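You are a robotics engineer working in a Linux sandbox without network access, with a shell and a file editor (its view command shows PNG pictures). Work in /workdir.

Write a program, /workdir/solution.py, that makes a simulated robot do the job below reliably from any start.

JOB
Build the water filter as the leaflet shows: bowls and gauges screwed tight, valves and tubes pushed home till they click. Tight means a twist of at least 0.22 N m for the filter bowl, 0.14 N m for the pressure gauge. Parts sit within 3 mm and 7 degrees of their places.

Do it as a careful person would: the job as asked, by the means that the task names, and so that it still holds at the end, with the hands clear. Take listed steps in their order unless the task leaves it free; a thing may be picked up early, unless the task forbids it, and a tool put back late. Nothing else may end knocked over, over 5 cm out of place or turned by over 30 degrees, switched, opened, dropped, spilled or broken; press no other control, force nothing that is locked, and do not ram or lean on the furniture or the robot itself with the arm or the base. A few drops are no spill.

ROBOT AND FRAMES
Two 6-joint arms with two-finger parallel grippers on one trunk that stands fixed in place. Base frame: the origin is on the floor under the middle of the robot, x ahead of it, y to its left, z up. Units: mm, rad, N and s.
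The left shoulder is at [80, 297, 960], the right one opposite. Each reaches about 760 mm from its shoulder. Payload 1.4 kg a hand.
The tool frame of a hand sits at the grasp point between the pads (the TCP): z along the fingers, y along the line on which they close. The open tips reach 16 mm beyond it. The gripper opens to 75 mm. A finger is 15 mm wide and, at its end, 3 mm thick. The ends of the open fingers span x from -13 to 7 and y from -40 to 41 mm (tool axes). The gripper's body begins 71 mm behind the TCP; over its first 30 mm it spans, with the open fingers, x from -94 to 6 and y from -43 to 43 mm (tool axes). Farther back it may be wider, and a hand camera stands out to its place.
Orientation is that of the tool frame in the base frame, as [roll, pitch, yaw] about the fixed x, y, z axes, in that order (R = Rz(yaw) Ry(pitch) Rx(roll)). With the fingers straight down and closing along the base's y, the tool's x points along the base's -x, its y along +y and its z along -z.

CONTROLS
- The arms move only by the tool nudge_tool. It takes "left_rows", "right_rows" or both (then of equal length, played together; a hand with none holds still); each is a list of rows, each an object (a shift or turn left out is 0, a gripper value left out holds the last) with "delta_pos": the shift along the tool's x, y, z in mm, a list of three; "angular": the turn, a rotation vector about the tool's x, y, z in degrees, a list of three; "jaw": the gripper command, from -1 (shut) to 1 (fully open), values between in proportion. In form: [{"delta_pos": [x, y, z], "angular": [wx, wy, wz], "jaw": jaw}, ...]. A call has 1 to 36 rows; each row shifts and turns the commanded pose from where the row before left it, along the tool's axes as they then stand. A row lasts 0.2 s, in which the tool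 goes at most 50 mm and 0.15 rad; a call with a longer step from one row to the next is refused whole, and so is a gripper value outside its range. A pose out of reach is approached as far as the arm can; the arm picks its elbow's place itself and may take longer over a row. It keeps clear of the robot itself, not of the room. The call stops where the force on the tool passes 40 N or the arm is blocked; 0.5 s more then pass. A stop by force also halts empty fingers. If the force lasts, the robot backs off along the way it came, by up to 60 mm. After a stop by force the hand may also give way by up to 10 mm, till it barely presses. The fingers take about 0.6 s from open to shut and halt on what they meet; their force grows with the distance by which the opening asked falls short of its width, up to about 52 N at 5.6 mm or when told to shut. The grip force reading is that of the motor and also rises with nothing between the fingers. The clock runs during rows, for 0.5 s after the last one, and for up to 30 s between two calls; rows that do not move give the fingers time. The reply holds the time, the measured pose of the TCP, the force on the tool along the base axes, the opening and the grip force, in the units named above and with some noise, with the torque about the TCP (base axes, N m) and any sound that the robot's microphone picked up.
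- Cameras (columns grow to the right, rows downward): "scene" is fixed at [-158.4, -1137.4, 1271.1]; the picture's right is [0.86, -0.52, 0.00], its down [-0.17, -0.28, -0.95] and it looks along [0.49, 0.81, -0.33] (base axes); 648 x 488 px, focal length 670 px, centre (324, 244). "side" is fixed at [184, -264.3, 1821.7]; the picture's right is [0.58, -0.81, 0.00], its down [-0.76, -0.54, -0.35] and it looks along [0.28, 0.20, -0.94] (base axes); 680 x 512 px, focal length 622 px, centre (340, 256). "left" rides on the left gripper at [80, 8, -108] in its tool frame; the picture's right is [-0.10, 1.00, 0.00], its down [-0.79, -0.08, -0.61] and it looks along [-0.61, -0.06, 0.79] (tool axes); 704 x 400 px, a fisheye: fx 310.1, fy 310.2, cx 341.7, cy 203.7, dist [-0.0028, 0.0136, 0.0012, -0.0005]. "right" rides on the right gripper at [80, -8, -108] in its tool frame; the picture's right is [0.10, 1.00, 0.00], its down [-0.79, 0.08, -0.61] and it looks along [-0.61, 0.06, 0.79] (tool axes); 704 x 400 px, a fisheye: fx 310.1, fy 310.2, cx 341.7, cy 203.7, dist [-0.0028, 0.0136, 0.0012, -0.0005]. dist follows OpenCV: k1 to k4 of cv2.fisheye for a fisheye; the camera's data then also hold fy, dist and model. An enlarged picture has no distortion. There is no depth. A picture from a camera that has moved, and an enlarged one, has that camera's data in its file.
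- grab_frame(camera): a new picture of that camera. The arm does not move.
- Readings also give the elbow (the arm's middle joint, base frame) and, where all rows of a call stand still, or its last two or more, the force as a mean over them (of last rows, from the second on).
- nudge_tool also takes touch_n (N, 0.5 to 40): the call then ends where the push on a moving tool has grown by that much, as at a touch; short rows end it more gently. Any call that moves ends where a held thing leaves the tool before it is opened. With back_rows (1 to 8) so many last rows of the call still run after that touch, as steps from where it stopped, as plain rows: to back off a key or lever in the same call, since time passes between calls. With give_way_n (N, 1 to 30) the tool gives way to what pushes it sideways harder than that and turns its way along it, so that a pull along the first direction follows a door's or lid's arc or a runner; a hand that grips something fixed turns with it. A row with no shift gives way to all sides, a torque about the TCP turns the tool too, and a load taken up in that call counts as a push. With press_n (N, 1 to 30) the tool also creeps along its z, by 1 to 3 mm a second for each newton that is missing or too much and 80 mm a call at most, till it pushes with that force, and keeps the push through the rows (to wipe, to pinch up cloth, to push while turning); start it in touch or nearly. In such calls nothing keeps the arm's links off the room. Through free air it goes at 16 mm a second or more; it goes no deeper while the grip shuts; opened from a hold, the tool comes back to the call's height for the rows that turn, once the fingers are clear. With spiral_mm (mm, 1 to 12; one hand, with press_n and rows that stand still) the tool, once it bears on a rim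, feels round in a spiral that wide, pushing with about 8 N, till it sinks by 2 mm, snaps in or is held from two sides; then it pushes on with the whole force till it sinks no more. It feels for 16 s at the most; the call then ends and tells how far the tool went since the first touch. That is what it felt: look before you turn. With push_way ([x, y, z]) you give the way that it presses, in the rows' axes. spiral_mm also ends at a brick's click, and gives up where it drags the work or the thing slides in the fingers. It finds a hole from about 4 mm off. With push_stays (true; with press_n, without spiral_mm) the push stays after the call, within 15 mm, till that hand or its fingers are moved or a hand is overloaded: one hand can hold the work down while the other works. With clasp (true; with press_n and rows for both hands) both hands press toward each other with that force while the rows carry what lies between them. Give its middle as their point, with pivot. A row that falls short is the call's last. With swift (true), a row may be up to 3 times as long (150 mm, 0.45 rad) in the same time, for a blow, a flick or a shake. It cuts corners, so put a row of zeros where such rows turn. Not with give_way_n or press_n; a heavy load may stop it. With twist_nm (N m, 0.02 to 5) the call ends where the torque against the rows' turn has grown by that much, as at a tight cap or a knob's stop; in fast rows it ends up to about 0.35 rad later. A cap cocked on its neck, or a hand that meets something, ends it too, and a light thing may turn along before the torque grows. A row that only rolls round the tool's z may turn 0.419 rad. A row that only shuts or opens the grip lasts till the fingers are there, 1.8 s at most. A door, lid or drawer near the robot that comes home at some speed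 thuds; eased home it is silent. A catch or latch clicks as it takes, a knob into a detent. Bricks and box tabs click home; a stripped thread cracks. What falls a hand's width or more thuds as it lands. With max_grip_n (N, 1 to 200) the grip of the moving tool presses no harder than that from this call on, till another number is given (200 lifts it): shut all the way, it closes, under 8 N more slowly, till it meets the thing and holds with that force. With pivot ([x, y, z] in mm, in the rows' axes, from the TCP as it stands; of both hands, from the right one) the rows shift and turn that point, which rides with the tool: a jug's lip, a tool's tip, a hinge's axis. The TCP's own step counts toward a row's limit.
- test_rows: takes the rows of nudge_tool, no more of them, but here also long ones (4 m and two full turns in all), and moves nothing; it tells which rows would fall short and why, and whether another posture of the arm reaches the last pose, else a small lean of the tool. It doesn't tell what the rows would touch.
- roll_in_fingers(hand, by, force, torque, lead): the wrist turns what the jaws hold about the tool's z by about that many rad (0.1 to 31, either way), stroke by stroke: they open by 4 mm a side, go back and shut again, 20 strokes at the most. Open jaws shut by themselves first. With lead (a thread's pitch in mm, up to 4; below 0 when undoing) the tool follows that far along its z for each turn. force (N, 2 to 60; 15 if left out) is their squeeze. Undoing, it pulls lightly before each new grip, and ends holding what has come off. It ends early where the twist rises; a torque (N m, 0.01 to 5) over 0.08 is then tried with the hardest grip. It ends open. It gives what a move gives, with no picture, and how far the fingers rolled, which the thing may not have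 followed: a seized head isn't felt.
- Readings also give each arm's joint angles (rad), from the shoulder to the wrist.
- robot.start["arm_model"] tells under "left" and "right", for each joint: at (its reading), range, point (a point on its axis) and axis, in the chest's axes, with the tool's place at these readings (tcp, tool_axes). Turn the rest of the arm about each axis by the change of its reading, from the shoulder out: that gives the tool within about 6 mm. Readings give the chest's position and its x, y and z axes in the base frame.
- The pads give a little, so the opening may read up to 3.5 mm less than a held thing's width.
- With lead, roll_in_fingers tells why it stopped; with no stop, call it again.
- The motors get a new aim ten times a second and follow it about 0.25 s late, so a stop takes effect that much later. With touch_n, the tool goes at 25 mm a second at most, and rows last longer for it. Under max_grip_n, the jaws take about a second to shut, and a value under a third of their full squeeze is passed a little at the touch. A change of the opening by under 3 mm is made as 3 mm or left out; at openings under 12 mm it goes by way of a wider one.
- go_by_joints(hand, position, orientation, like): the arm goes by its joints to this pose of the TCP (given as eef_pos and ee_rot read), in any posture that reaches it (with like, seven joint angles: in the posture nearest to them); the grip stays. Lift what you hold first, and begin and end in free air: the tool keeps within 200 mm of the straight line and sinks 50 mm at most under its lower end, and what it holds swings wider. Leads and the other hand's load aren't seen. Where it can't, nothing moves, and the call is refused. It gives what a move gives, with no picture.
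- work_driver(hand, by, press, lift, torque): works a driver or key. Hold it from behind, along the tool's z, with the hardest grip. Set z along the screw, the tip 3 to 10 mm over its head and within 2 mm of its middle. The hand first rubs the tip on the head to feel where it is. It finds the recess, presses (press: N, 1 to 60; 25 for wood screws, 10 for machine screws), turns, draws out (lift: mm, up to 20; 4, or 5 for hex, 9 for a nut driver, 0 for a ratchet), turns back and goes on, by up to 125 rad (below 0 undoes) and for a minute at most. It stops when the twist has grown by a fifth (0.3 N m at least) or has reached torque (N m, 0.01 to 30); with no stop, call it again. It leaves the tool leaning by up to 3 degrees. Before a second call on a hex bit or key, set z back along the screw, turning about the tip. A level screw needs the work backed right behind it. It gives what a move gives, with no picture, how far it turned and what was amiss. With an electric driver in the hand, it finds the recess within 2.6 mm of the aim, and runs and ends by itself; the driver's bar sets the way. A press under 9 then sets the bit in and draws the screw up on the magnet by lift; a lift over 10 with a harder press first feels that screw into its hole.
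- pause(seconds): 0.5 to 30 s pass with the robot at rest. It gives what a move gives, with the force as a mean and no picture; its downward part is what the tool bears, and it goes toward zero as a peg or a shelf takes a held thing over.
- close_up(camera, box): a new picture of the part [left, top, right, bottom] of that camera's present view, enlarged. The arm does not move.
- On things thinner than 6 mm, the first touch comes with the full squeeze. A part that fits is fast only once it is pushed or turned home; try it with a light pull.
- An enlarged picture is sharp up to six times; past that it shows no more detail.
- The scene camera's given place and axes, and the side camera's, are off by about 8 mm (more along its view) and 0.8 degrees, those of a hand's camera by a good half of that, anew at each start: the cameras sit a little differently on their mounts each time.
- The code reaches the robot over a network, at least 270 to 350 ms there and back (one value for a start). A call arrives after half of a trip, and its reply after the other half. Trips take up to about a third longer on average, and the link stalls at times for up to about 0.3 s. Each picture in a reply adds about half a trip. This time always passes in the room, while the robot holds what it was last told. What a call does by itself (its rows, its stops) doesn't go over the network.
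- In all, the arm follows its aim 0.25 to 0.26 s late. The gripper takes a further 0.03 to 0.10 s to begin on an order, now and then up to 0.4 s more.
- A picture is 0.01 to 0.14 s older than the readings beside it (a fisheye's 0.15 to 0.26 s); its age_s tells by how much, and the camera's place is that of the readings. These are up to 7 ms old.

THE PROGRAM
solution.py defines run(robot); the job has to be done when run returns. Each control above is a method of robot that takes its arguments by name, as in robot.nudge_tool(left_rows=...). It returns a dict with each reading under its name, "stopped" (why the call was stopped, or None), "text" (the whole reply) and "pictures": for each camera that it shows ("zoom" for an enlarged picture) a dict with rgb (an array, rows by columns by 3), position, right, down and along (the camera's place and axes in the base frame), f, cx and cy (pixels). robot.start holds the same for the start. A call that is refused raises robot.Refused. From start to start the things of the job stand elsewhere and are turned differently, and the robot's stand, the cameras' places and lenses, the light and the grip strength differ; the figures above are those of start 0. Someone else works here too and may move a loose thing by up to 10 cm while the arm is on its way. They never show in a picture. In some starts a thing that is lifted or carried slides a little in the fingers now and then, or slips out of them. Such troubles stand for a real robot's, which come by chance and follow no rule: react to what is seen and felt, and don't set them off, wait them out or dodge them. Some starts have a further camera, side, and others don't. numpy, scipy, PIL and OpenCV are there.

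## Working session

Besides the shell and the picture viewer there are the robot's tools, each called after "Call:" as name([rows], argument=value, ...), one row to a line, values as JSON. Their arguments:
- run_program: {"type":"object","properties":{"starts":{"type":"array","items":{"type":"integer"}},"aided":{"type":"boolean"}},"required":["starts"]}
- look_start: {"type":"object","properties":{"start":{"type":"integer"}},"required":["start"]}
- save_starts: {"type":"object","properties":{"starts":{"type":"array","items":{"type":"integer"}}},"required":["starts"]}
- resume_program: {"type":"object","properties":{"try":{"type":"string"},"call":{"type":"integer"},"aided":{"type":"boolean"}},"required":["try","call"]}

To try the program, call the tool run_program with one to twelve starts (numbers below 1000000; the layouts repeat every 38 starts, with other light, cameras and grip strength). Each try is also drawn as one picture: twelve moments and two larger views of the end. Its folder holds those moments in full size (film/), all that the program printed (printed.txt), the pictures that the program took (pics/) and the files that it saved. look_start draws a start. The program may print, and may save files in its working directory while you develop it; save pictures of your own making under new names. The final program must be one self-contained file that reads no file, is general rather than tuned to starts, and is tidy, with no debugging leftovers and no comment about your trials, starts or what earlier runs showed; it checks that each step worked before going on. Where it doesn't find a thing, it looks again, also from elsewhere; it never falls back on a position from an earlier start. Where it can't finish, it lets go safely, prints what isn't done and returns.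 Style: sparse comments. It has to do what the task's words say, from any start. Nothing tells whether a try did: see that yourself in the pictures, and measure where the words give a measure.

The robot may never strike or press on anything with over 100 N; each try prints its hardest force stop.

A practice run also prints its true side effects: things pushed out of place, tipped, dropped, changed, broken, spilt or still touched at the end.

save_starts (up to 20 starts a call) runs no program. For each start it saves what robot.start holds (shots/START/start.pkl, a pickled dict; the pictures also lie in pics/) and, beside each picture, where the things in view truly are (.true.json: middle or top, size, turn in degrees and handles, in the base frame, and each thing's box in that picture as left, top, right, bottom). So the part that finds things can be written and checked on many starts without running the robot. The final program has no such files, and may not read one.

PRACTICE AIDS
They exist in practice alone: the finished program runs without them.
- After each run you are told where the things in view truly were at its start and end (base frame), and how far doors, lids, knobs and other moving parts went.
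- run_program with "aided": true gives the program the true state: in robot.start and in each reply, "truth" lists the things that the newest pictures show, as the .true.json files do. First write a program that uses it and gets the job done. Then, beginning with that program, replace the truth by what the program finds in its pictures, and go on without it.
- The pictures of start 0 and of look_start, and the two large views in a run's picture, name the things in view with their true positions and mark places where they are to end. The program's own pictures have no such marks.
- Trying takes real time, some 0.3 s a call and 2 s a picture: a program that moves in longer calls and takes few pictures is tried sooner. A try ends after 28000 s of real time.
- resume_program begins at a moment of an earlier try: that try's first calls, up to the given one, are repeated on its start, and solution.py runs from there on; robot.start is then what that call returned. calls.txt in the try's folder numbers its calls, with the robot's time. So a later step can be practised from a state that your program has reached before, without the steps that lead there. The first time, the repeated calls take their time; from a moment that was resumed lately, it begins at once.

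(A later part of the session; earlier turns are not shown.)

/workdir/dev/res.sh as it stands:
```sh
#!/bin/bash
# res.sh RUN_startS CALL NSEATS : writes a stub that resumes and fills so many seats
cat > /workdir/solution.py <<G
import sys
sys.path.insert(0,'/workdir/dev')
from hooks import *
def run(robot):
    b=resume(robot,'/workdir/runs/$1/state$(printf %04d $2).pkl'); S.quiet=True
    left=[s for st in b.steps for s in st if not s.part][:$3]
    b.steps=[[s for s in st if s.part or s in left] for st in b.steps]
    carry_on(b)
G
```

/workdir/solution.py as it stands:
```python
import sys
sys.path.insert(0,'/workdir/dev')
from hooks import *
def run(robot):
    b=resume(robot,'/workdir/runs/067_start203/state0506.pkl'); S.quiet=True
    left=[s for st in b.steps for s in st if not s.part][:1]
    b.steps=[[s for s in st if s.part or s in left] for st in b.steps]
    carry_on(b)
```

```bash
cd /workdir/dev; cat p8_job.py
```

```text
# ---------------------------------------------------------------- the job

# where to try a fitting, in turn: along the camera's line of sight, which is known least well, and across it
TRIES = [spot for r, first in ((1.3, 0), (2.4, 0), (1.3, 0.5), (3.2, 0.5))
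         for spot in [(0, 0)] * 2 + [(1.2 * r * np.cos(a), r * np.sin(a)) for a in (first + np.array([0, 3, 1, 4, 2, 5])) * 60 * DEG]]
# pitch, grip force, and the rise of the twist (N m) that counts as tight
THREADS = {BOWL: (3.0, 28.0, 0.26), GAUGE: (1.67, 20.0, 0.16)}


class Job(Hands):
    """Puts each part into its seat."""

    def __init__(self, robot):
        super().__init__(robot)
        self.steps = steps()

    def poise(self, arm, seat, goal):
        """Lines the held part up just over its fitting."""
        if seat.kind is GASKET:
            for above in range(9, -1, -3):
                if self.squashed(arm):
                    arm.line(shift(z=seat.entry + above) @ goal @ inv(arm.load[1]), 6.0)
                    arm.play([arm.command] * 2)
            if self.at_neck(arm) and arm.squeeze < 15:
                arm.grip(25.0)
            return self.align(arm, shift(z=seat.entry + 4.5) @ goal, rise=4.0)
        arm.settle(shift(z=seat.lift) @ goal @ inv(arm.load[1]), 4.0)
        self.check_grip(arm)
        if seat.kind is BOWL:
            self.align(arm, shift(z=seat.lift - 5) @ goal, 2.2)
        self.align(arm, shift(z=seat.entry + 7) @ goal)

    def enter(self, arm, seat, goal):
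        """Lowers the held part into its fitting; where it lands on the rim, it is tried a little aside."""
        depth, ring, look = min(seat.entry - seat.free, 7), seat.kind is GASKET, True
        inside = seat.entry - 0.55 * depth
        for count, (along, across) in enumerate(TRIES, 1):
            if look:
                self.poise(arm, seat, goal)
            sight = unit((goal - arm.camera(arm.x))[:3, 3] * [1, 1, 0])
            aim = shift(*(along * sight + across * np.cross(Z, sight) + (seat.entry - depth - 2) * Z)) @ goal
            arm.hop(aim @ inv(arm.load[1]), arm.load[1][:3, 3], (depth + 8) * Z, free=False)
            look = ring or count % 8 == 0 or (self.held(arm) - goal)[2, 3] < inside
            if look:
                arm.relax()
                seen = self.look_over(arm, goal[:3, 3]) or not ring or self.measure_grip(arm)
                off = between(goal, self.held(arm))
                raised = off[2] + seat.kind.solids[0].r * norm(off[3:5])
                if seen and off[2] < inside and raised < seat.entry - 1.5 - ring and norm(off[:2]) < 7 and norm(off[3:5]) < 8 * DEG:
                    return
                arm.line(shift(z=seat.entry + 4 - off[2]) @ arm.T, 5.0)
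                if ring:
                    self.measure_grip(arm)
        raise Trouble(f'the {seat.kind.name} does not go in')

    def push(self, arm, force):
        """Bears straight down on the held part, and eases off again."""
        lead, ramp = arm.lead(arm.q, arm.load[1][:3, 3], force), np.linspace(0, 1, int(force / 3) + 3)
        return arm.play([arm.q + u * lead for u in (*ramp[1:], 1, 1, 1, *ramp[-2::-1], 0)], free=False)

    def fit_gasket(self, arm, seat, goal):
        self.enter(arm, seat, goal)
        self.lower(arm, goal, seat.drop - 2)
        self.let_go(arm)

    def fit_cartridge(self, arm, seat, goal):
        self.enter(arm, seat, goal)
        self.lower(arm, goal, -3)
        self.push(arm, 6.0)
        self.let_go(arm)

    def fit_plug(self, arm, seat, goal):
        """A valve or a tube is pushed ever harder till it clicks."""
        self.enter(arm, seat, goal)
        clicks = arm.clicks
        self.lower(arm, goal, seat.free - 1)
        for force in (6, 12, 17, 22, 27, 32, 36):
            self.push(arm, force)
            if arm.clicks > clicks:
                seat.begun.fast = True
                return self.let_go(arm)
        raise Trouble(f'the {seat.kind.name} does not click')

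    def fit_threaded(self, arm, seat, goal):
        self.enter(arm, seat, goal)
        self.lower(arm, goal, seat.free - 1)
        self.let_go(arm)
        seat.begun.T, seat.strokes = shift(z=seat.free) @ seat.T, []

    def tighten(self, seat, part):
        """Takes a new hold of a part that stands on its thread, and screws it down."""
        arm, grasp, angle = Planner(self, part).wrench(part.T)
        self.use(arm)
        self.travel(arm, arm.joints(part.T @ grasp @ shift(z=-STANDOFF)), part.kind.widths.min() + SPARE + 2)
        self.fix(arm, self.look_seat(arm, part), part.centre)
        self.reach_in(arm, part.T @ grasp)
        tight, needed = 0, THREADS[part.kind][2]
        for _ in np.arange(0, 6.5, angle / (2 * np.pi)):
            turns, twist = self.stroke(arm, seat, grasp, angle)
            tight += turns > 2.4 and twist > np.median([t for n, t in seat.strokes if n <= 2.4]) + needed
            if tight == 2:
                arm.line(arm.T @ shift(z=-STANDOFF))
                return arm
            arm.follow([arm.joints(part.T @ rz(-a) @ grasp) for a in np.linspace(angle, 0, 7)[1:]], 30.0)
            arm.settle(part.T @ grasp, 2.0)
        raise Trouble(f'the {part.kind.name} does not get tight')

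    def stroke(self, arm, seat, grasp, angle):
        """Grips, turns and opens again; the pads slip once the part is well tight. Returns the turns so far and the twist."""
        part, (pitch, force, _), turns = seat.begun, THREADS[seat.kind], seat.turns + angle / (2 * np.pi)
        axis = apply(inv(grasp), grasp[2, 3] * Z)
        arm.grip(force * np.clip(1 + 0.3 * (turns - 3.6), 1, 1.5))
        if abs(arm.gap - part.kind.widths.min()) > 6:
            raise Trouble(f'the fingers missed the {part.kind.name}')
        way = [arm.joints(shift(z=-pitch * a / (2 * np.pi)) @ part.T @ rz(-a) @ grasp) for a in np.linspace(0, angle, 7)[1:]]
        aims = [q + arm.lead(q, axis, 2.5) for q in arm.paced(way, 20.0)]
        stopped = arm.play([*aims, aims[-1]], free=False)
        twist = arm.twist(axis)
        arm.relax()
        arm.relax(part.kind.widths.min() + SPARE + 2)
        if stopped:
            raise Trouble(f'the hand was stopped while turning the {part.kind.name}')
        part.T = shift(z=-min(pitch * angle / (2 * np.pi), part.T[2, 3] - seat.T[2, 3])) @ part.T
        seat.strokes.append((turns, twist))
        return turns, twist

    def look_seat(self, arm, part):
        ends = [(0, np.clip(part.centre[1] + y, -180, 180), DECK) for y in (-110, 110)]
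        return arm.look(np.vstack([corners(part.centre, part.radius + 10), ends]))

    def check(self, arm, seat, part, high=0.0):
        """Whether the part is seen in its seat, or up to so high above it. If not, it is noted as it was seen, or as lost."""
        seen = None
        for turn in range(4):
            part.T = shift(z=high / 2) @ seat.T
            if turn or norm(arm.T[:3, 3] - part.centre) > 200:
                self.face(arm, part.centre, 240, 0.3 + turn)
            view = self.look_seat(arm, part)
            if self.fix(arm, view, part.centre):
                view.contrast, prior = 0.01, spread([2.5, 2.5, 2.5 + high / 3], 0.5 if part.fast else 3) * (1 if turn < 2 else 8)
                fit = view.fit([part], self.bodies(part) + arm.own(), part.centre, spun(prior, part.kind, part.T))
                # a gauge's case and a valve's glossy flank hardly stand out against the deck
                if fit.share > (0.35 if part.kind in [GAUGE, *VALVES] else 0.55) and fit.count > 25:
                    seen, rise = motion(fit.step, part.centre) @ part.T, np.clip(fit.step[2], -high / 2, high / 2)
                    if norm(fit.step[:3] - rise * Z) < 3 and norm(fit.step[3:]) < 6 * DEG:
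                        part.T = shift(z=rise) @ part.T
                        return True
        part.home, part.T = seat.T, seen
        return False

    def choose(self, seat):
        """A part for the seat and its next move; where none can be taken as it lies, one is drawn in and there is no move yet."""
        self.survey()
        loose = [p for p in self.placed(seat.kind) if not p.fitted]
        others = [s for step in self.steps for s in step if s.kind is seat.kind and not s.part]
        free = [p for p in loose if seat.holds(p.T)] or [p for p in loose if not any(s.holds(p.T) for s in others)]
        for part in sorted(free, key=lambda p: norm(p.centre - seat.T[:3, 3])):
            if part.kind in TUBES and abs(part.T[2, 2]) < 0.5 and part.T[0, 2] < 0:
                # either end of a tube may go in; the nearer one suits the wrist
                part.T = part.T @ shift(z=part.kind.height) @ rx(np.pi)
            with contextlib.suppress(Trouble):
                return part, Planner(self, part).plan(seat)
        if not free or seat.holds(free[0].T):
            raise Trouble(f'no {seat.kind.name} can be taken')
        part = free[self.rng.integers(len(free))]
        if self.refresh(self.arms[int(part.centre[1] < 0)], part):
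            self.draw_in(part)
        return part, None

    def place(self, seat):
        """Takes a part to the seat, by way of rests on the bench if need be. Returns the arm that did it."""
        fit = (self.fit_gasket if seat.kind is GASKET else self.fit_cartridge if seat.kind in CARTRIDGES
               else self.fit_threaded if seat.kind in THREADS else self.fit_plug)
        for _ in range(8):
            part, move = self.choose(seat)
            if move and self.refresh(move.arm, part):
                move = Planner(self, part).plan(seat)
                self.take(move.arm, part, move.grip, move.heading)
                if move.last:
                    seat.begun = part
                    if not self.at_neck(move.arm):
                        self.bring(move.arm, shift(z=seat.lift) @ move.goal)
                    fit(move.arm, seat, move.goal)
                    return move.arm
                self.put_down(move.arm, move.goal)
        raise Trouble('too many moves')

    def stays(self, arm, seat):
        """Whether an earlier try has left a part at the seat that need not be taken out again."""
        part, threaded = seat.begun, seat.kind in THREADS
        if not part or not seat.holds(part.home if part.T is None else part.T):
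            return False
        sound = part.fast or (seat.turns < 6 if threaded else seat.kind not in VALVES + TUBES)
        return self.check(arm, seat, part, seat.free * threaded) and sound

    def fill(self, seat):
        arm = self.arms[int(seat.T[1, 3] < 0)]
        if not self.stays(arm, seat):
            arm = self.place(seat)
        if seat.kind in THREADS:
            arm = self.tighten(seat, seat.begun)
        if not self.check(arm, seat, seat.begun):
            raise Trouble(f'the {seat.kind.name} is not in its seat')
        seat.part, seat.begun.fitted = seat.begun, True
        for arm in self.arms:
            arm.snags = []

    def withdraw(self):
        """Puts down what a hand holds, and takes the hands off the work."""
        for arm in self.arms:
            arm.snags.append(arm.T)
            with contextlib.suppress(Trouble, self.robot.Refused):
                if arm.load and self.at_neck(arm):
                    self.let_go(arm)
                if arm.load:
                    arm.relax()
                    self.lift(arm)
                    self.put_down(arm, Planner(self, arm.load[0]).spare(arm))
            with contextlib.suppress(Trouble, self.robot.Refused):
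                if not arm.load:
                    self.back_off(arm)

    def attempt(self, work, *arguments):
        try:
            work(*arguments)
            return True
        except (Trouble, self.robot.Refused) as trouble:
            print(f'Trying again: {trouble}.')
            self.withdraw()
            return False

    def build(self):
        if not all(any(self.attempt(self.calibrate, arm) for _ in range(3)) for arm in self.arms):
            return
        self.survey()
        self.find_furniture()
        self.surveyed = True
        for step in self.steps:
            for _, seat, _ in itertools.product(range(4), step, range(2)):
                if not seat.part:
                    self.attempt(self.fill, seat)
            if not all(seat.part for seat in step):
                return

    def park(self):
        for arm in self.arms:
            if arm.load:
                self.let_go(arm)
            self.travel(arm, self.rest_pose(arm))


def run(robot):
    job = Job(robot)
    job.build()
    any(job.attempt(job.park) for _ in range(3))
    left = [seat.kind.name for step in job.steps for seat in step if not seat.part]
    print('Not fitted: ' + ', '.join(left) + '.' if left else 'The water filter is built.')
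```

Call:
resume_program(try="067_start203", call=506, aided=true)

```text
start 203: the program ran to its end; ended at 1463 s after 115 calls; force stops 0; side effects: none; picture: runs/070_start203/film.png
truly, at the start (base frame, mm): bowl gasket middle [415.0, -77.0, 755.0], turned -90.0 degrees; sediment cartridge middle [744.0, 103.0, 782.0], turned 70.0 degrees; bowl gasket middle [415.0, -165.0, 755.0], turned -90.0 degrees; carbon cartridge middle [362.0, 240.0, 782.0], turned -11.0 degrees; bowl gasket middle [415.0, -253.0, 755.0], turned -90.0 degrees; polishing cartridge middle [344.0, -210.0, 782.0], turned -59.0 degrees; filter bowl middle [424.0, -626.0, 767.0], turned 114.0 degrees; filter bowl middle [742.0, -485.0, 767.0], turned 152.0 degrees; filter bowl middle [396.0, -406.0, 767.0], turned 29.0 degrees; pressure gauge middle [590.0, 107.0, 757.0], turned 111.0 degrees; inlet valve middle [490.0, -27.0, 752.0], turned -18.0 degrees; inlet tube middle [492.0, -530.0, 781.0], turned -90.0 degrees; pressure gauge middle [433.0, 101.0, 757.0], turned 72.0 degrees; outlet valve middle [546.0, -437.0, 751.0], turned 130.0 degrees; outlet tube middle [548.0, -530.0, 781.0], turned -90.0 degrees
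truly, at the end (base frame, mm): bowl gasket middle [573.0, -85.0, 773.0], turned -174.0 degrees; sediment cartridge middle [573.0, -85.0, 832.0], turned 93.0 degrees; bowl gasket middle [573.0, -165.0, 773.0], turned -152.0 degrees; carbon cartridge middle [573.0, -164.0, 832.0], turned -71.0 degrees; bowl gasket middle [572.0, -245.0, 773.0], turned -13.0 degrees; polishing cartridge middle [573.0, -245.0, 832.0], turned -59.0 degrees; filter bowl middle [573.0, -245.0, 839.0], turned 73.0 degrees; filter bowl middle [573.0, -165.0, 839.0], turned -85.0 degrees; filter bowl middle [573.0, -85.0, 839.0], turned -176.0 degrees; pressure gauge middle [590.0, 107.0, 757.0], turned 111.0 degrees; inlet valve middle [490.0, -27.0, 752.0], turned -18.0 degrees; inlet tube middle [492.0, -530.0, 781.0], turned -90.0 degrees; pressure gauge middle [433.0, 101.0, 757.0], turned 72.0 degrees; outlet valve middle [546.0, -437.0, 751.0], turned 130.0 degrees; outlet tube middle [548.0, -530.0, 781.0], turned -90.0 degrees
```

```bash
cd /workdir; head -20 runs/070_start203/log.txt | cut -c1-180; dev/res.sh 067_start206 574 1; ls runs/067_start206/state05*
```

```text
[ 509     7s]    see bowl True (array([ -63.6, -545.9,   27.6]), 'err [ 0.1 -2.   2.6] yaw 113/26.0 tilt 88.3/89')
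[ 509     8s] plan bowl at [ -64. -546.   28.] c3.1 right h64 t-45 165 seat 0.4s
[ 511    11s]    see bowl True (array([ -63.3, -546.4,   27.5]), 'err [ 0.3 -2.6  2.5] yaw 112/26.0 tilt 88.1/89')
[ 511    12s] plan bowl at [ -63. -546.   27.] c3.1 right h64 t-45 165 seat 0.4s
[ 513    15s]    see bowl True (array([ -64.1, -545.6,   26.7]), 'err [-0.5 -1.7  1.7] yaw 113/26.0 tilt 88.6/89')
[ 515    18s]    see bowl True (array([ -64.1, -546.3,   27.2]), 'err [-0.4 -2.5  2.2] yaw 112/26.0 tilt 88.6/89')
[ 519    21s]    grip F [-2.   2.6  3.4] M [ 0.06  0.04 -0.03] gap 51.5 grip 51.6
[ 521    24s]    see_held 0.8625 held at [ -43.7 -601.3   43.2] lean [-21.9  52.8] err [ 0.1 -2.8  2. ] yaw 113/31.0 tilt 85.7/88
[ 521    24s]    see_held 0.8641975308641975 held at [ -43.7 -601.3   43.1] lean [-21.9  52.8] err [ 0.1 -2.8  1.9] yaw 113/31.0 tilt 85.7/88
[ 525    36s]    see_held 0.953125 held at [ 10.7 -82.9 148.3] lean [-0.6  1.4] err [ 2.   0.6 -0.2] yaw 113/75.0 tilt 1.5/2
[ 527    39s]    see_held 0.9375 held at [  8.1 -79.  142.5] lean [0.3 0.1] err [1.4 1.1 0. ] yaw 28/75.0 tilt 0.3/1
[ 529    43s]    see_held 0.9743589743589743 held at [ 10.2 -79.8  56.3] lean [-0.5  0.2] err [ 0.7  0.4 -1.2] yaw 154/75.0 tilt 0.5/1
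[ 530    46s]    peck [0.5 0.9 1.3 0.  0.1 0.1] el 1.24 F [ 2.9 -1.9  4.4] M [-0.55  0.23 -0.01] gap 51.5 grip 52.2
[ 532    48s]    see_held 0.974025974025974 held at [  8.9 -78.9  44. ] lean [ 0.1 -0.5] err [ 1.   0.5 -0.5] yaw -84/75.0 tilt 0.5/0
[ 532    48s] entered bowl 9 calls
[ 533    50s]    lower to 7.7 got [0.2 1.6 8.1] F [-8.5  2.7  0. ] M [-0.03 -0.1  -0.06] gap 51.5 grip 51.5
[ 536    53s] wrench right z [ 0.25  0.43 -0.87] span 105 0.4s
[ 546    65s]    grip F [-11.1  -0.7  -0.1] M [-0.02 -0.26 -0.02] gap 33.0 grip 24.9
[ 547    69s]    twist 0.11 F [-8.  -2.9 -0.8] M [-0.18 -0.1   0.08] gap 33.0 grip 24.2
[ 552    75s]    grip F [-9.7  0.5  1.2] M [ 0.02 -0.21 -0.07] gap 33.0 grip 24.7
runs/067_start206/state0574.pkl
runs/067_start206/state0591.pkl
runs/067_start206/state0593.pkl
```

Call:
resume_program(try="067_start206", call=574, aided=true)

```text
start 206: the program ran to its end; ended at 1811 s after 163 calls; force stops 0; side effects: none; picture: runs/071_start206/film.png
truly, at the start (base frame, mm): bowl gasket middle [465.0, 23.0, 755.0], turned -90.0 degrees; sediment cartridge middle [420.0, 276.0, 782.0], turned 48.0 degrees; bowl gasket middle [465.0, -65.0, 755.0], turned -90.0 degrees; carbon cartridge middle [578.0, 177.0, 782.0], turned -56.0 degrees; bowl gasket middle [465.0, -153.0, 755.0], turned -90.0 degrees; polishing cartridge middle [511.0, 125.0, 782.0], turned -78.0 degrees; filter bowl middle [458.0, -315.0, 767.0], turned 91.0 degrees; filter bowl middle [796.0, -370.0, 767.0], turned -174.0 degrees; filter bowl middle [588.0, -345.0, 767.0], turned -75.0 degrees; pressure gauge middle [526.0, 285.0, 757.0], turned 42.0 degrees; inlet valve middle [683.0, 262.0, 751.0], turned 161.0 degrees; inlet tube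 middle [542.0, -430.0, 781.0], turned -90.0 degrees; pressure gauge middle [550.0, 377.0, 757.0], turned 37.0 degrees; outlet valve middle [543.0, -545.0, 751.0], turned 111.0 degrees; outlet tube middle [598.0, -430.0, 781.0], turned -90.0 degrees
truly, at the end (base frame, mm): bowl gasket middle [624.0, 15.0, 773.0], turned -38.0 degrees; sediment cartridge middle [622.0, 15.0, 832.0], turned -14.0 degrees; bowl gasket middle [624.0, -65.0, 773.0], turned -157.0 degrees; carbon cartridge middle [623.0, -64.0, 832.0], turned -41.0 degrees; bowl gasket middle [623.0, -145.0, 773.0], turned 180.0 degrees; polishing cartridge middle [623.0, -146.0, 832.0], turned -108.0 degrees; filter bowl middle [623.0, -65.0, 839.0], turned -168.0 degrees; filter bowl middle [623.0, -145.0, 839.0], turned 147.0 degrees; filter bowl middle [623.0, 15.0, 839.0], turned 137.0 degrees; pressure gauge middle [526.0, 285.0, 757.0], turned 42.0 degrees; inlet valve middle [683.0, 262.0, 751.0], turned 161.0 degrees; inlet tube middle [542.0, -430.0, 781.0], turned -90.0 degrees; pressure gauge middle [550.0, 377.0, 757.0], turned 37.0 degrees; outlet valve middle [543.0, -545.0, 751.0], turned 111.0 degrees; outlet tube middle [598.0, -430.0, 781.0], turned -90.0 degrees
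```

```bash
cd /workdir; grep -v "twist\|grip F" runs/071_start206/log.txt | cut -c1-180 | head -40; dev/res.sh 067_start206 593 1
```

```text
[ 574   867s] plan bowl at [ 179. -304.   27.] c9.1 right h124 t-40 225 rest [-165. -280.    0.] 1 1.4s
[ 576   871s]    see bowl True (array([ 182.2, -305.6,   26.5]), 'err [ 0.3 -0.7 -0.5] yaw -175/-174.0 tilt 89.8/91')
[ 576   871s] plan bowl at [ 182. -306.   26.] c10.5 right h124 t-40 225 rest [-165. -280.    0.] 1 0.6s
[ 580   878s]    see bowl True (array([ 181.4, -307.4,   25.8]), 'err [-0.6 -2.5 -1.2] yaw -174/-174.0 tilt 90.4/91')
[ 582   880s]    see bowl True (array([ 181.6, -307. ,   25.6]), 'err [-0.3 -2.1 -1.4] yaw -174/-174.0 tilt 90.4/91')
[ 590   890s]    see_held 0.8484848484848485 held at [ 239.5 -299.4   50.9] lean [-56.8  -7.3] err [ 1.5 -1.4  2.8] yaw -173/-12.0 tilt 90.2/88
[ 590   890s]    see_held 0.8382352941176471 held at [ 239.4 -298.1   50.8] lean [-56.7  -7.9] err [ 1.5 -0.9  2.7] yaw -172/-12.0 tilt 90.1/88
[ 592   897s]    see_held 0.8805970149253731 held at [-161.4 -278.6   28.9] lean [-0.7 -0.9] err [1.9 1.4 1.4] yaw -127/59.0 tilt 1.1/2
[ 592   897s]    see_held 0.8307692307692308 held at [-161.  -283.2   28.4] lean [-0.9  1.6] err [ 2.  -0.4  0.9] yaw 118/59.0 tilt 1.8/2
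[ 597   905s]    lower to -3.0 got [ 0.1 -2.3  1.4] F [-0.9  1.   7.2] M [ 0.47  0.18 -0.01] gap 33.1 grip 56.6
[ 600   907s] put bowl [-164.1 -282.2   62.6]
[ 600   908s] plan bowl at [-164. -282.   63.] c3.0 right h64 t45 45 seat 0.8s
[ 602   911s]    see inlet tube True (array([ -73.4, -366.8,   41.6]), 'err [-0.4 -1.8  0.6] yaw 29/-90.0 tilt 0.5/0')
[ 602   911s]    see outlet tube True (array([ -17.6, -366.5,   41.4]), 'err [-0.6 -1.5  0.4] yaw 39/-90.0 tilt 0.3/0')
[ 602   911s]    see bowl True (array([-165.4, -284. ,   62.8]), 'err [ 0.6 -2.  -0.3] yaw -3/60.0 tilt 0.2/0')
[ 602   911s] plan bowl at [-165. -284.   63.] c3.0 right h64 t45 45 seat 0.6s
[ 604   917s]    see bowl True (array([-164.7, -284.2,   62.1]), 'err [ 1.3 -2.2 -0.9] yaw 100/60.0 tilt 0.7/0')
[ 607   922s]    see bowl True (array([-164.8, -284. ,   62.3]), 'err [ 1.2 -2.  -0.8] yaw 96/60.0 tilt 1.0/0')
[ 613   932s]    see_held 0.5945945945945946 held at [-169.  -285.3   27.1] lean [0.7 0.6] err [-0.2 -1.7  0.6] yaw 40/61.0 tilt 0.9/1
[ 613   932s]    see_held 0.5811965811965812 held at [-169.2 -285.2   27.1] lean [1.5 0.4] err [ 0.4 -1.7  0.6] yaw 16/61.0 tilt 1.5/1
[ 617   950s]    see_held 0.5855855855855856 held at [  7.4 -81.3 148.7] lean [0.6 0.3] err [1.  0.  0.2] yaw 31/150.0 tilt 0.7/1
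[ 617   951s]    see_held 0.6132075471698113 held at [  7.1 -81.4 148.9] lean [0.6 0.2] err [ 0.8 -0.2  0.4] yaw 16/150.0 tilt 0.7/1
[ 620   958s]    see_held 0.6046511627906976 held at [  8.5 -80.5 141.4] lean [-0.1  0.2] err [ 1.4 -0.2  0.9] yaw 107/150.0 tilt 0.3/1
[ 622   964s]    see_held 0.6542056074766355 held at [  8.5 -79.4  57.9] lean [ 0.1 -0.1] err [ 0.6 -0.5  0.4] yaw -29/150.0 tilt 0.1/0
[ 623   968s]    peck [-0.2  0.7  2.   0.3  0.3 -0.4] el 1.33 F [-1.2 -0.8  4.4] M [-0.07  0.38 -0.01] gap 50.2 grip 56.9
[ 625   971s]    see_held 0.6513761467889908 held at [  8.6 -79.7  44.6] lean [ 0.3 -0.4] err [ 0.9 -0.1  0.1] yaw -51/150.0 tilt 0.5/0
[ 625   971s] entered bowl 10 calls
[ 626   974s]    lower to 7.7 got [-0.2  0.1  8.1] F [-14.1  -2.9   1.1] M [ 0.06 -0.68 -0.06] gap 50.2 grip 56.8
[ 629   979s] wrench right z [ 0.37  0.78 -0.5 ] span 100 0.4s
[ 735  1212s] check bowl True [0. 0. 0. 0. 0. 0.] TRUE [  8. -80.  99.] yaw 147.0 tilt 0 want [  8.5 -80.   99.5]
[ 737  1216s] LEFT []
```

Call:
resume_program(try="067_start206", call=593, aided=true)

```text
start 206: the program ran to its end; ended at 2660 s after 192 calls; force stops 0; side effects: none; picture: runs/072_start206/film.png
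truly, at the start (base frame, mm): bowl gasket middle [465.0, 23.0, 755.0], turned -90.0 degrees; sediment cartridge middle [420.0, 276.0, 782.0], turned 48.0 degrees; bowl gasket middle [465.0, -65.0, 755.0], turned -90.0 degrees; carbon cartridge middle [578.0, 177.0, 782.0], turned -56.0 degrees; bowl gasket middle [465.0, -153.0, 755.0], turned -90.0 degrees; polishing cartridge middle [511.0, 125.0, 782.0], turned -78.0 degrees; filter bowl middle [458.0, -315.0, 767.0], turned 91.0 degrees; filter bowl middle [796.0, -370.0, 767.0], turned -174.0 degrees; filter bowl middle [588.0, -345.0, 767.0], turned -75.0 degrees; pressure gauge middle [526.0, 285.0, 757.0], turned 42.0 degrees; inlet valve middle [683.0, 262.0, 751.0], turned 161.0 degrees; inlet tube middle [542.0, -430.0, 781.0], turned -90.0 degrees; pressure gauge middle [550.0, 377.0, 757.0], turned 37.0 degrees; outlet valve middle [543.0, -545.0, 751.0], turned 111.0 degrees; outlet tube middle [598.0, -430.0, 781.0], turned -90.0 degrees
truly, at the end (base frame, mm): bowl gasket middle [624.0, 15.0, 773.0], turned -38.0 degrees; sediment cartridge middle [622.0, 15.0, 832.0], turned -14.0 degrees; bowl gasket middle [624.0, -65.0, 773.0], turned -157.0 degrees; carbon cartridge middle [623.0, -64.0, 832.0], turned -41.0 degrees; bowl gasket middle [622.0, -145.0, 773.0], turned -180.0 degrees; polishing cartridge middle [623.0, -146.0, 832.0], turned -108.0 degrees; filter bowl middle [623.0, -65.0, 839.0], turned -168.0 degrees; filter bowl middle [849.0, -477.0, 767.0], turned -111.0 degrees; filter bowl middle [623.0, 15.0, 839.0], turned 137.0 degrees; pressure gauge middle [526.0, 285.0, 757.0], turned 42.0 degrees; inlet valve middle [683.0, 262.0, 751.0], turned 161.0 degrees; inlet tube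 middle [542.0, -430.0, 781.0], turned -90.0 degrees; pressure gauge middle [550.0, 377.0, 757.0], turned 37.0 degrees; outlet valve middle [543.0, -545.0, 751.0], turned 111.0 degrees; outlet tube middle [596.0, -428.0, 782.0], turned -79.0 degrees
Trying again: no place to look from.
Trying again: no place to look from.
Trying again: no place to look from.
Trying again: no place to look from.
Trying again: too many moves.
```

```bash
cd /workdir; grep -v "twist" runs/072_start206/log.txt | cut -c1-200 | head -120
```

```text
[ 593    24s] plan bowl at [ 174. -308.   35.] c9.8 right h124 t-40 232 rest [-165. -280.    0.] 1 1.3s
[ 600    34s]    see bowl True (array([ 176.8, -470.5,   27.2]), 'err [-0.1 -3.5  0.2] yaw 178/93.0 tilt 89.8/91')
[ 602    38s]    see bowl True (array([ 176.6, -470.4,   27.1]), 'err [-0.3 -3.3  0.1] yaw 178/93.0 tilt 89.9/91')
[ 602    46s] pinch bowl right gap 75 tilt 69 incl -41 el 0.83 in part [-15.   4. 131.] y [ 0.66 -0.73  0.17] 8s
[ 605    54s]    see bowl True (array([ 176.3, -470.6,   26.6]), 'err [-0.7 -3.6 -0.4] yaw 179/93.0 tilt 90.5/91')
[ 607    56s]    see bowl True (array([ 176.4, -470.1,   26.5]), 'err [-0.5 -3.1 -0.5] yaw 179/93.0 tilt 90.5/91')
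[ 611    63s] drag [[33.0, 94.0, 4.0], [33.0, 94.0, 3.0]]
[ 612    65s]    NUDGED filter bowl [ 176. -467.   27.] by [ 1. -8.  0.] yaw 16.0 tilt 91
[ 613    66s]    grip F [ 1.4 -1.7  2.1] M [0.02 0.12 0.01] gap 32.3 grip 6.7
[ 614    67s]    NUDGED filter bowl [ 177. -475.   27.] by [0. 0. 0.] yaw 2.0 tilt 91
[ 616    71s]    NUDGED filter bowl [ 205. -386.   28.] by [ 1.  2. -1.] yaw 4.0 tilt 91
[ 617    71s]    NUDGED filter bowl [ 206. -384.   27.] by [1. 2. 1.] yaw -4.0 tilt 90
[ 618    72s]    NUDGED filter bowl [ 207. -382.   28.] by [ 0. -2. -1.] yaw 25.0 tilt 91
[ 619    73s]    NUDGED filter bowl [ 207. -384.   27.] by [ -4. -19.   0.] yaw 126.0 tilt 91
[ 623    81s]    see bowl True (array([ 205.2, -407.2,   27.1]), 'err [ 1.3 -3.9  0.1] yaw 164/-113.0 tilt 89.8/91')
[ 625    85s]    see bowl True (array([ 205.2, -407.8,   27. ]), 'err [ 1.3 -4.6 -0. ] yaw 164/-113.0 tilt 90.0/91')
[ 625    96s] no pinch bowl right
[ 625   118s] no pinch bowl left
[ 628   135s]    see bowl True (array([ 204.6, -408. ,   27.5]), 'err [ 0.7 -4.7  0.5] yaw 164/-113.0 tilt 89.8/91')
[ 630   140s]    see bowl True (array([ 204.6, -408.7,   27.5]), 'err [ 0.7 -5.4  0.5] yaw 163/-113.0 tilt 89.9/91')
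[ 630   149s] no pinch bowl right
[ 630   174s] no pinch bowl left
[ 633   189s]    see bowl True (array([ 204.9, -406.1,   27.2]), 'err [ 1.  -2.9  0.2] yaw 164/-113.0 tilt 89.8/91')
[ 635   194s]    see bowl True (array([ 204. , -407.1,   27. ]), 'err [ 0.1 -3.8 -0. ] yaw 163/-113.0 tilt 89.7/91')
[ 635   202s] pinch bowl right gap 58 tilt 63 incl 59 el 0.59 in part [-11.  -2. 125.] y [-0.86 -0.23 -0.46] 7s
[ 638   211s]    see bowl True (array([ 204.6, -406.3,   26.3]), 'err [ 0.7 -3.  -0.7] yaw 163/-113.0 tilt 90.5/91')
[ 640   215s]    see bowl True (array([ 204.7, -406.1,   26.2]), 'err [ 0.8 -2.8 -0.9] yaw 163/-113.0 tilt 90.6/91')
[ 643   220s]    NUDGED filter bowl [ 203. -403.   27.] by [ 7. -2.  0.] yaw 1.0 tilt 91
[ 653   243s] drag [[-21.0, 91.0, 4.0], [-21.0, 91.0, 3.0]]
[ 654   246s]    NUDGED filter bowl [ 210. -405.   27.] by [24. -7.  0.] yaw 1.0 tilt 91
[ 655   247s]    grip F [-1.6  0.7  1.8] M [ 0.03 -0.14  0.05] gap 0.0 grip 16.0
[ 658   250s]    NUDGED outlet tube [ -17. -365.   41.] by [-2.  2.  1.] yaw 11.0 tilt 7
[ 658   250s]    TEXT ['the right wrist leant on something, up to 4 N'] {'the right wrist leant on something, up to 4 N': ''}
[ 662   256s]    see bowl True (array([ 233.9, -414.4,   27.2]), 'err [-1.  -2.2  0.2] yaw 168/-111.0 tilt 89.9/91')
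[ 664   260s]    see bowl True (array([ 234.7, -414.6,   27.2]), 'err [-0.2 -2.4  0.2] yaw 167/-111.0 tilt 90.0/91')
[ 664   267s] no pinch bowl right
[ 664   290s] no pinch bowl left
[ 667   307s]    see bowl True (array([ 234. , -416.3,   27. ]), 'err [-0.9 -4.1  0. ] yaw 168/-111.0 tilt 89.9/91')
[ 667   309s] TROUBLE Trouble no place to look from
[ 671   314s]    see bowl True (array([ 234.5, -417. ,   27. ]), 'err [-0.4 -4.8  0. ] yaw 168/-111.0 tilt 90.1/91')
[ 671   322s] no pinch bowl right
[ 671   348s] no pinch bowl left
[ 674   366s]    see bowl True (array([ 234.5, -417. ,   27.2]), 'err [-0.4 -4.8  0.2] yaw 168/-111.0 tilt 89.8/91')
[ 676   371s]    see bowl True (array([ 235.8, -417.4,   27.2]), 'err [ 0.9 -5.2  0.2] yaw 168/-111.0 tilt 90.1/91')
[ 676   379s] no pinch bowl right
[ 676   404s] no pinch bowl left
[ 679   422s]    see bowl True (array([ 233.5, -416.5,   27.1]), 'err [-1.4 -4.3  0.1] yaw 168/-111.0 tilt 89.8/91')
[ 681   426s]    see bowl True (array([ 234.8, -415.9,   27. ]), 'err [-0.1 -3.7  0. ] yaw 168/-111.0 tilt 89.8/91')
[ 681   434s] no pinch bowl right
[ 681   458s] no pinch bowl left
[ 684   472s]    see bowl True (array([ 234.8, -415.1,   27.2]), 'err [-0.1 -2.9  0.2] yaw 168/-111.0 tilt 89.8/91')
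[ 686   476s]    see bowl True (array([ 235.5, -416.6,   27.4]), 'err [ 0.5 -4.4  0.4] yaw 168/-111.0 tilt 90.1/91')
[ 686   484s] no pinch bowl right
[ 686   505s] no pinch bowl left
[ 689   521s]    see bowl True (array([ 235.3, -415.9,   27.4]), 'err [ 0.4 -3.7  0.4] yaw 169/-111.0 tilt 89.9/91')
[ 689   522s] TROUBLE Trouble no place to look from
[ 693   529s]    see bowl True (array([ 235.1, -416.1,   27.5]), 'err [ 0.2 -3.9  0.5] yaw 168/-111.0 tilt 90.3/91')
[ 693   538s] no pinch bowl right
[ 693   562s] no pinch bowl left
[ 696   578s]    see bowl True (array([ 234.7, -415.4,   27.1]), 'err [-0.2 -3.2  0.1] yaw 168/-111.0 tilt 89.9/91')
[ 698   583s]    see bowl True (array([ 235.7, -416.7,   27.2]), 'err [ 0.8 -4.5  0.2] yaw 168/-111.0 tilt 90.0/91')
[ 698   591s] no pinch bowl right
[ 698   618s] no pinch bowl left
[ 701   634s]    see bowl True (array([ 233.2, -418.1,   26.9]), 'err [-1.8 -5.9 -0.1] yaw 167/-111.0 tilt 89.9/91')
[ 703   638s]    see bowl True (array([ 235.3, -415.8,   26.8]), 'err [ 0.3 -3.6 -0.2] yaw 167/-111.0 tilt 90.1/91')
[ 703   646s] no pinch bowl right
[ 703   669s] no pinch bowl left
[ 706   686s]    see bowl True (array([ 234. , -416.2,   26.8]), 'err [-0.9 -4.  -0.2] yaw 168/-111.0 tilt 90.0/91')
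[ 708   690s]    see bowl True (array([ 234.4, -416.8,   26.8]), 'err [-0.5 -4.6 -0.2] yaw 168/-111.0 tilt 89.9/91')
[ 708   699s] no pinch bowl right
[ 708   723s] no pinch bowl left
[ 711   738s]    see bowl True (array([ 233.9, -416.5,   27.3]), 'err [-1.  -4.3  0.3] yaw 168/-111.0 tilt 89.9/91')
[ 713   742s]    see bowl True (array([ 234.6, -417. ,   27.5]), 'err [-0.4 -4.8  0.5] yaw 168/-111.0 tilt 90.1/91')
[ 713   749s] no pinch bowl right
[ 713   773s] no pinch bowl left
[ 716   790s]    see bowl True (array([ 234.8, -415.6,   26.9]), 'err [-0.1 -3.4 -0.1] yaw 168/-111.0 tilt 89.9/91')
[ 716   791s] TROUBLE Trouble no place to look from
[ 720   797s]    see bowl True (array([ 236.1, -415.3,   27. ]), 'err [ 1.2 -3.1  0. ] yaw 167/-111.0 tilt 90.2/91')
[ 720   805s] no pinch bowl right
[ 720   832s] no pinch bowl left
[ 723   848s]    see bowl True (array([ 234. , -415.4,   27.2]), 'err [-0.9 -3.2  0.2] yaw 168/-111.0 tilt 90.0/91')
[ 725   854s]    see bowl True (array([ 235.2, -414.9,   26.9]), 'err [ 0.3 -2.7 -0.1] yaw 167/-111.0 tilt 89.9/91')
[ 725   862s] no pinch bowl right
[ 725   885s] no pinch bowl left
[ 728   904s]    see bowl True (array([ 234.8, -414. ,   27. ]), 'err [-0.1 -1.8 -0. ] yaw 168/-111.0 tilt 89.9/91')
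[ 730   910s]    see bowl True (array([ 236.1, -415.3,   27. ]), 'err [ 1.2 -3.1  0. ] yaw 169/-111.0 tilt 90.2/91')
[ 730   917s] no pinch bowl right
[ 730   939s] no pinch bowl left
[ 733   956s]    see bowl True (array([ 233.4, -416. ,   27.1]), 'err [-1.5 -3.8  0.1] yaw 168/-111.0 tilt 90.0/91')
[ 735   961s]    see bowl True (array([ 234.6, -416.6,   27.1]), 'err [-0.3 -4.4  0.1] yaw 168/-111.0 tilt 89.9/91')
[ 735   968s] no pinch bowl right
[ 735   989s] no pinch bowl left
[ 738  1009s]    see bowl True (array([ 234.6, -415.3,   27. ]), 'err [-0.3 -3.1  0. ] yaw 167/-111.0 tilt 89.9/91')
[ 740  1014s]    see bowl True (array([ 235.6, -416.2,   27.1]), 'err [ 0.7 -4.   0.1] yaw 168/-111.0 tilt 90.1/91')
[ 740  1023s] no pinch bowl right
[ 740  1046s] no pinch bowl left
[ 743  1062s]    see bowl True (array([ 234.7, -416.2,   27.4]), 'err [-0.2 -4.1  0.4] yaw 168/-111.0 tilt 90.0/91')
[ 743  1064s] TROUBLE Trouble no place to look from
[ 747  1070s]    see bowl True (array([ 234.3, -416.7,   27.4]), 'err [-0.6 -4.5  0.4] yaw 168/-111.0 tilt 90.1/91')
[ 747  1078s] no pinch bowl right
[ 747  1103s] no pinch bowl left
[ 750  1119s]    see bowl True (array([ 235.2, -416.4,   26.9]), 'err [ 0.3 -4.2 -0.1] yaw 168/-111.0 tilt 89.8/91')
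[ 752  1125s]    see bowl True (array([ 234.9, -416.1,   26.8]), 'err [-0.1 -3.9 -0.2] yaw 168/-111.0 tilt 90.0/91')
[ 752  1134s] no pinch bowl right
[ 752  1160s] no pinch bowl left
[ 755  1176s]    see bowl True (array([ 233.5, -415.1,   26.9]), 'err [-1.4 -2.9 -0.1] yaw 168/-111.0 tilt 89.9/91')
[ 757  1181s]    see bowl True (array([ 235.1, -415.3,   27. ]), 'err [ 0.1 -3.1  0. ] yaw 168/-111.0 tilt 90.3/91')
[ 757  1190s] no pinch bowl right
[ 757  1215s] no pinch bowl left
[ 760  1232s]    see bowl True (array([ 233.7, -414.3,   27. ]), 'err [-1.2 -2.1  0. ] yaw 168/-111.0 tilt 89.9/91')
[ 762  1237s]    see bowl True (array([ 234.9, -414.4,   27. ]), 'err [ 0.  -2.2  0. ] yaw 167/-111.0 tilt 90.1/91')
[ 762  1246s] no pinch bowl right
[ 762  1270s] no pinch bowl left
[ 765  1289s]    see bowl True (array([ 233.6, -415.1,   26.9]), 'err [-1.3 -2.9 -0.1] yaw 168/-111.0 tilt 89.8/91')
[ 767  1293s]    see bowl True (array([ 234.4, -416.2,   26.9]), 'err [-0.6 -4.  -0.1] yaw 168/-111.0 tilt 90.0/91')
[ 767  1302s] no pinch bowl right
[ 767  1329s] no pinch bowl left
[ 770  1347s]    see bowl True (array([ 234.4, -415.3,   27.4]), 'err [-0.6 -3.1  0.4] yaw 168/-111.0 tilt 90.0/91')
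[ 772  1352s]    see bowl True (array([ 235.8, -415.9,   27.3]), 'err [ 0.9 -3.7  0.3] yaw 168/-111.0 tilt 90.0/91')
[ 772  1361s] no pinch bowl right
```

View /workdir/runs/072_start206/film.png

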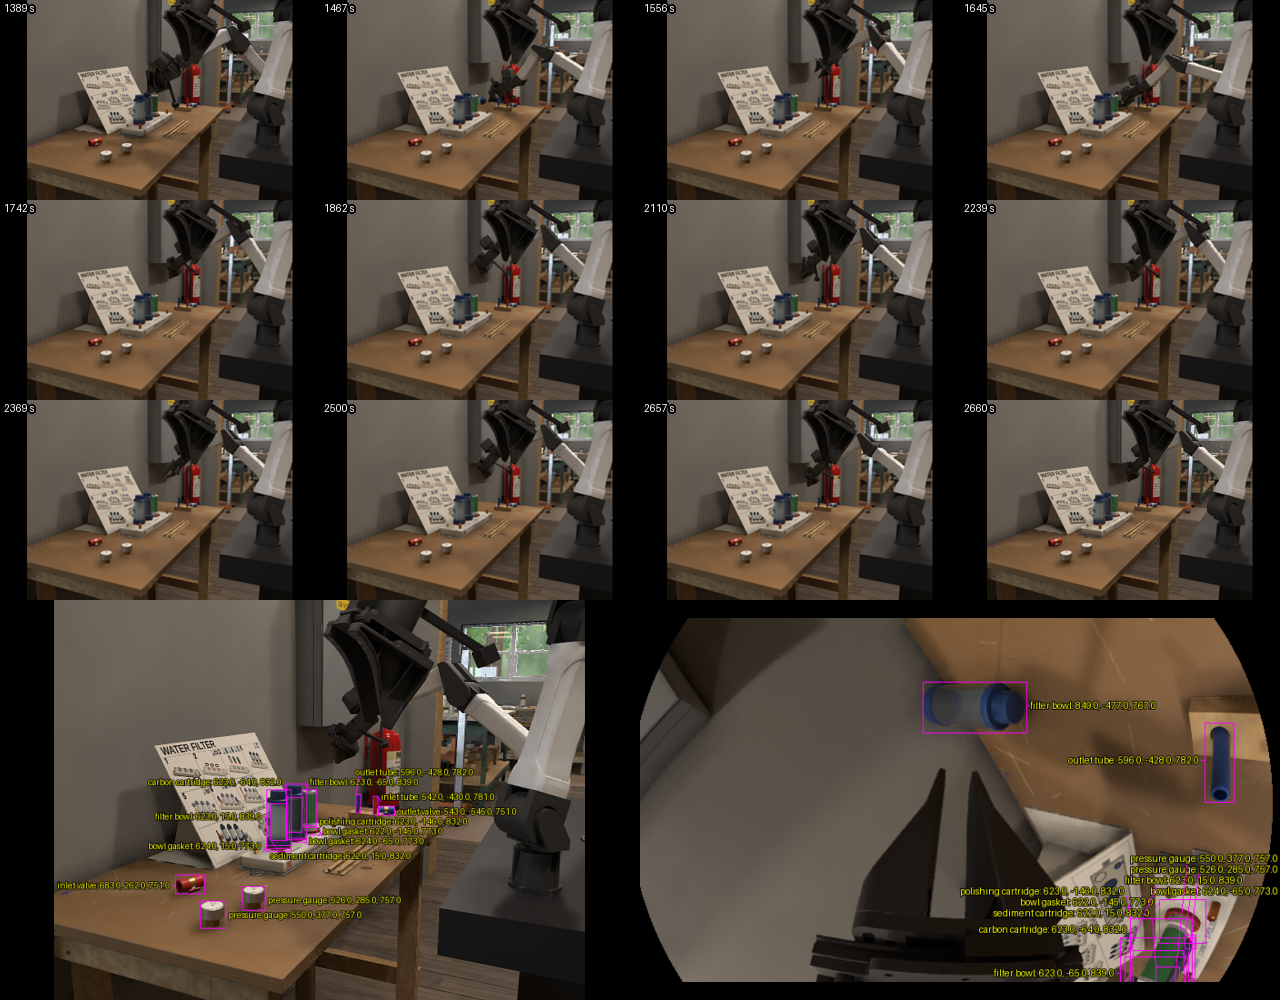

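```bash
cd /workdir; dev/res.sh 067_start211 1236 1; ls runs/067_start211/state12*; ls runs/067_start209/state02*
```

```text
runs/067_start211/state1205.pkl
runs/067_start211/state1220.pkl
runs/067_start211/state1236.pkl
runs/067_start209/state0203.pkl
runs/067_start209/state0217.pkl
runs/067_start209/state0229.pkl
runs/067_start209/state0242.pkl
runs/067_start209/state0245.pkl
```

Call:
resume_program(try="067_start211", call=1236, aided=true)

```text
start 211: the program ran to its end; ended at 3251 s after 112 calls; force stops 0; side effects: none; picture: runs/073_start211/film.png
truly, at the start (base frame, mm): bowl gasket middle [415.0, 73.0, 755.0], turned -90.0 degrees; sediment cartridge middle [533.0, 183.0, 782.0], turned -37.0 degrees; bowl gasket middle [415.0, -15.0, 755.0], turned -90.0 degrees; carbon cartridge middle [436.0, 445.0, 782.0], turned -26.0 degrees; bowl gasket middle [415.0, -103.0, 755.0], turned -90.0 degrees; polishing cartridge middle [693.0, 283.0, 782.0], turned -91.0 degrees; filter bowl middle [606.0, -441.0, 767.0], turned 155.0 degrees; filter bowl middle [440.0, -262.0, 767.0], turned 114.0 degrees; filter bowl middle [566.0, -277.0, 767.0], turned -128.0 degrees; pressure gauge middle [397.0, 370.0, 757.0], turned -134.0 degrees; inlet valve middle [387.0, 253.0, 751.0], turned 168.0 degrees; inlet tube middle [492.0, -380.0, 781.0], turned -90.0 degrees; pressure gauge middle [599.0, 285.0, 757.0], turned 34.0 degrees; outlet valve middle [748.0, -281.0, 751.0], turned 157.0 degrees; outlet tube middle [548.0, -380.0, 781.0], turned -90.0 degrees
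truly, at the end (base frame, mm): bowl gasket middle [573.0, 65.0, 773.0], turned -33.0 degrees; sediment cartridge middle [573.0, 65.0, 832.0], turned -37.0 degrees; bowl gasket middle [573.0, -15.0, 773.0], turned -137.0 degrees; carbon cartridge middle [573.0, -15.0, 832.0], turned -41.0 degrees; bowl gasket middle [573.0, -95.0, 773.0], turned -165.0 degrees; polishing cartridge middle [573.0, -95.0, 832.0], turned -121.0 degrees; filter bowl middle [573.0, -95.0, 839.0], turned -69.0 degrees; filter bowl middle [573.0, 65.0, 839.0], turned 150.0 degrees; filter bowl middle [573.0, -15.0, 840.0], turned 101.0 degrees; pressure gauge middle [594.0, -163.0, 787.0], turned 76.0 degrees; inlet valve middle [528.0, 133.0, 798.0], turned -90.0 degrees; inlet tube middle [492.0, -380.0, 781.0], turned -90.0 degrees; pressure gauge middle [594.0, 133.0, 787.0], turned -41.0 degrees; outlet valve middle [528.0, -163.0, 798.0], turned -89.0 degrees; outlet tube middle [548.0, -380.0, 781.0], turned -90.0 degrees
Trying again: the outlet valve is not as it was.
```

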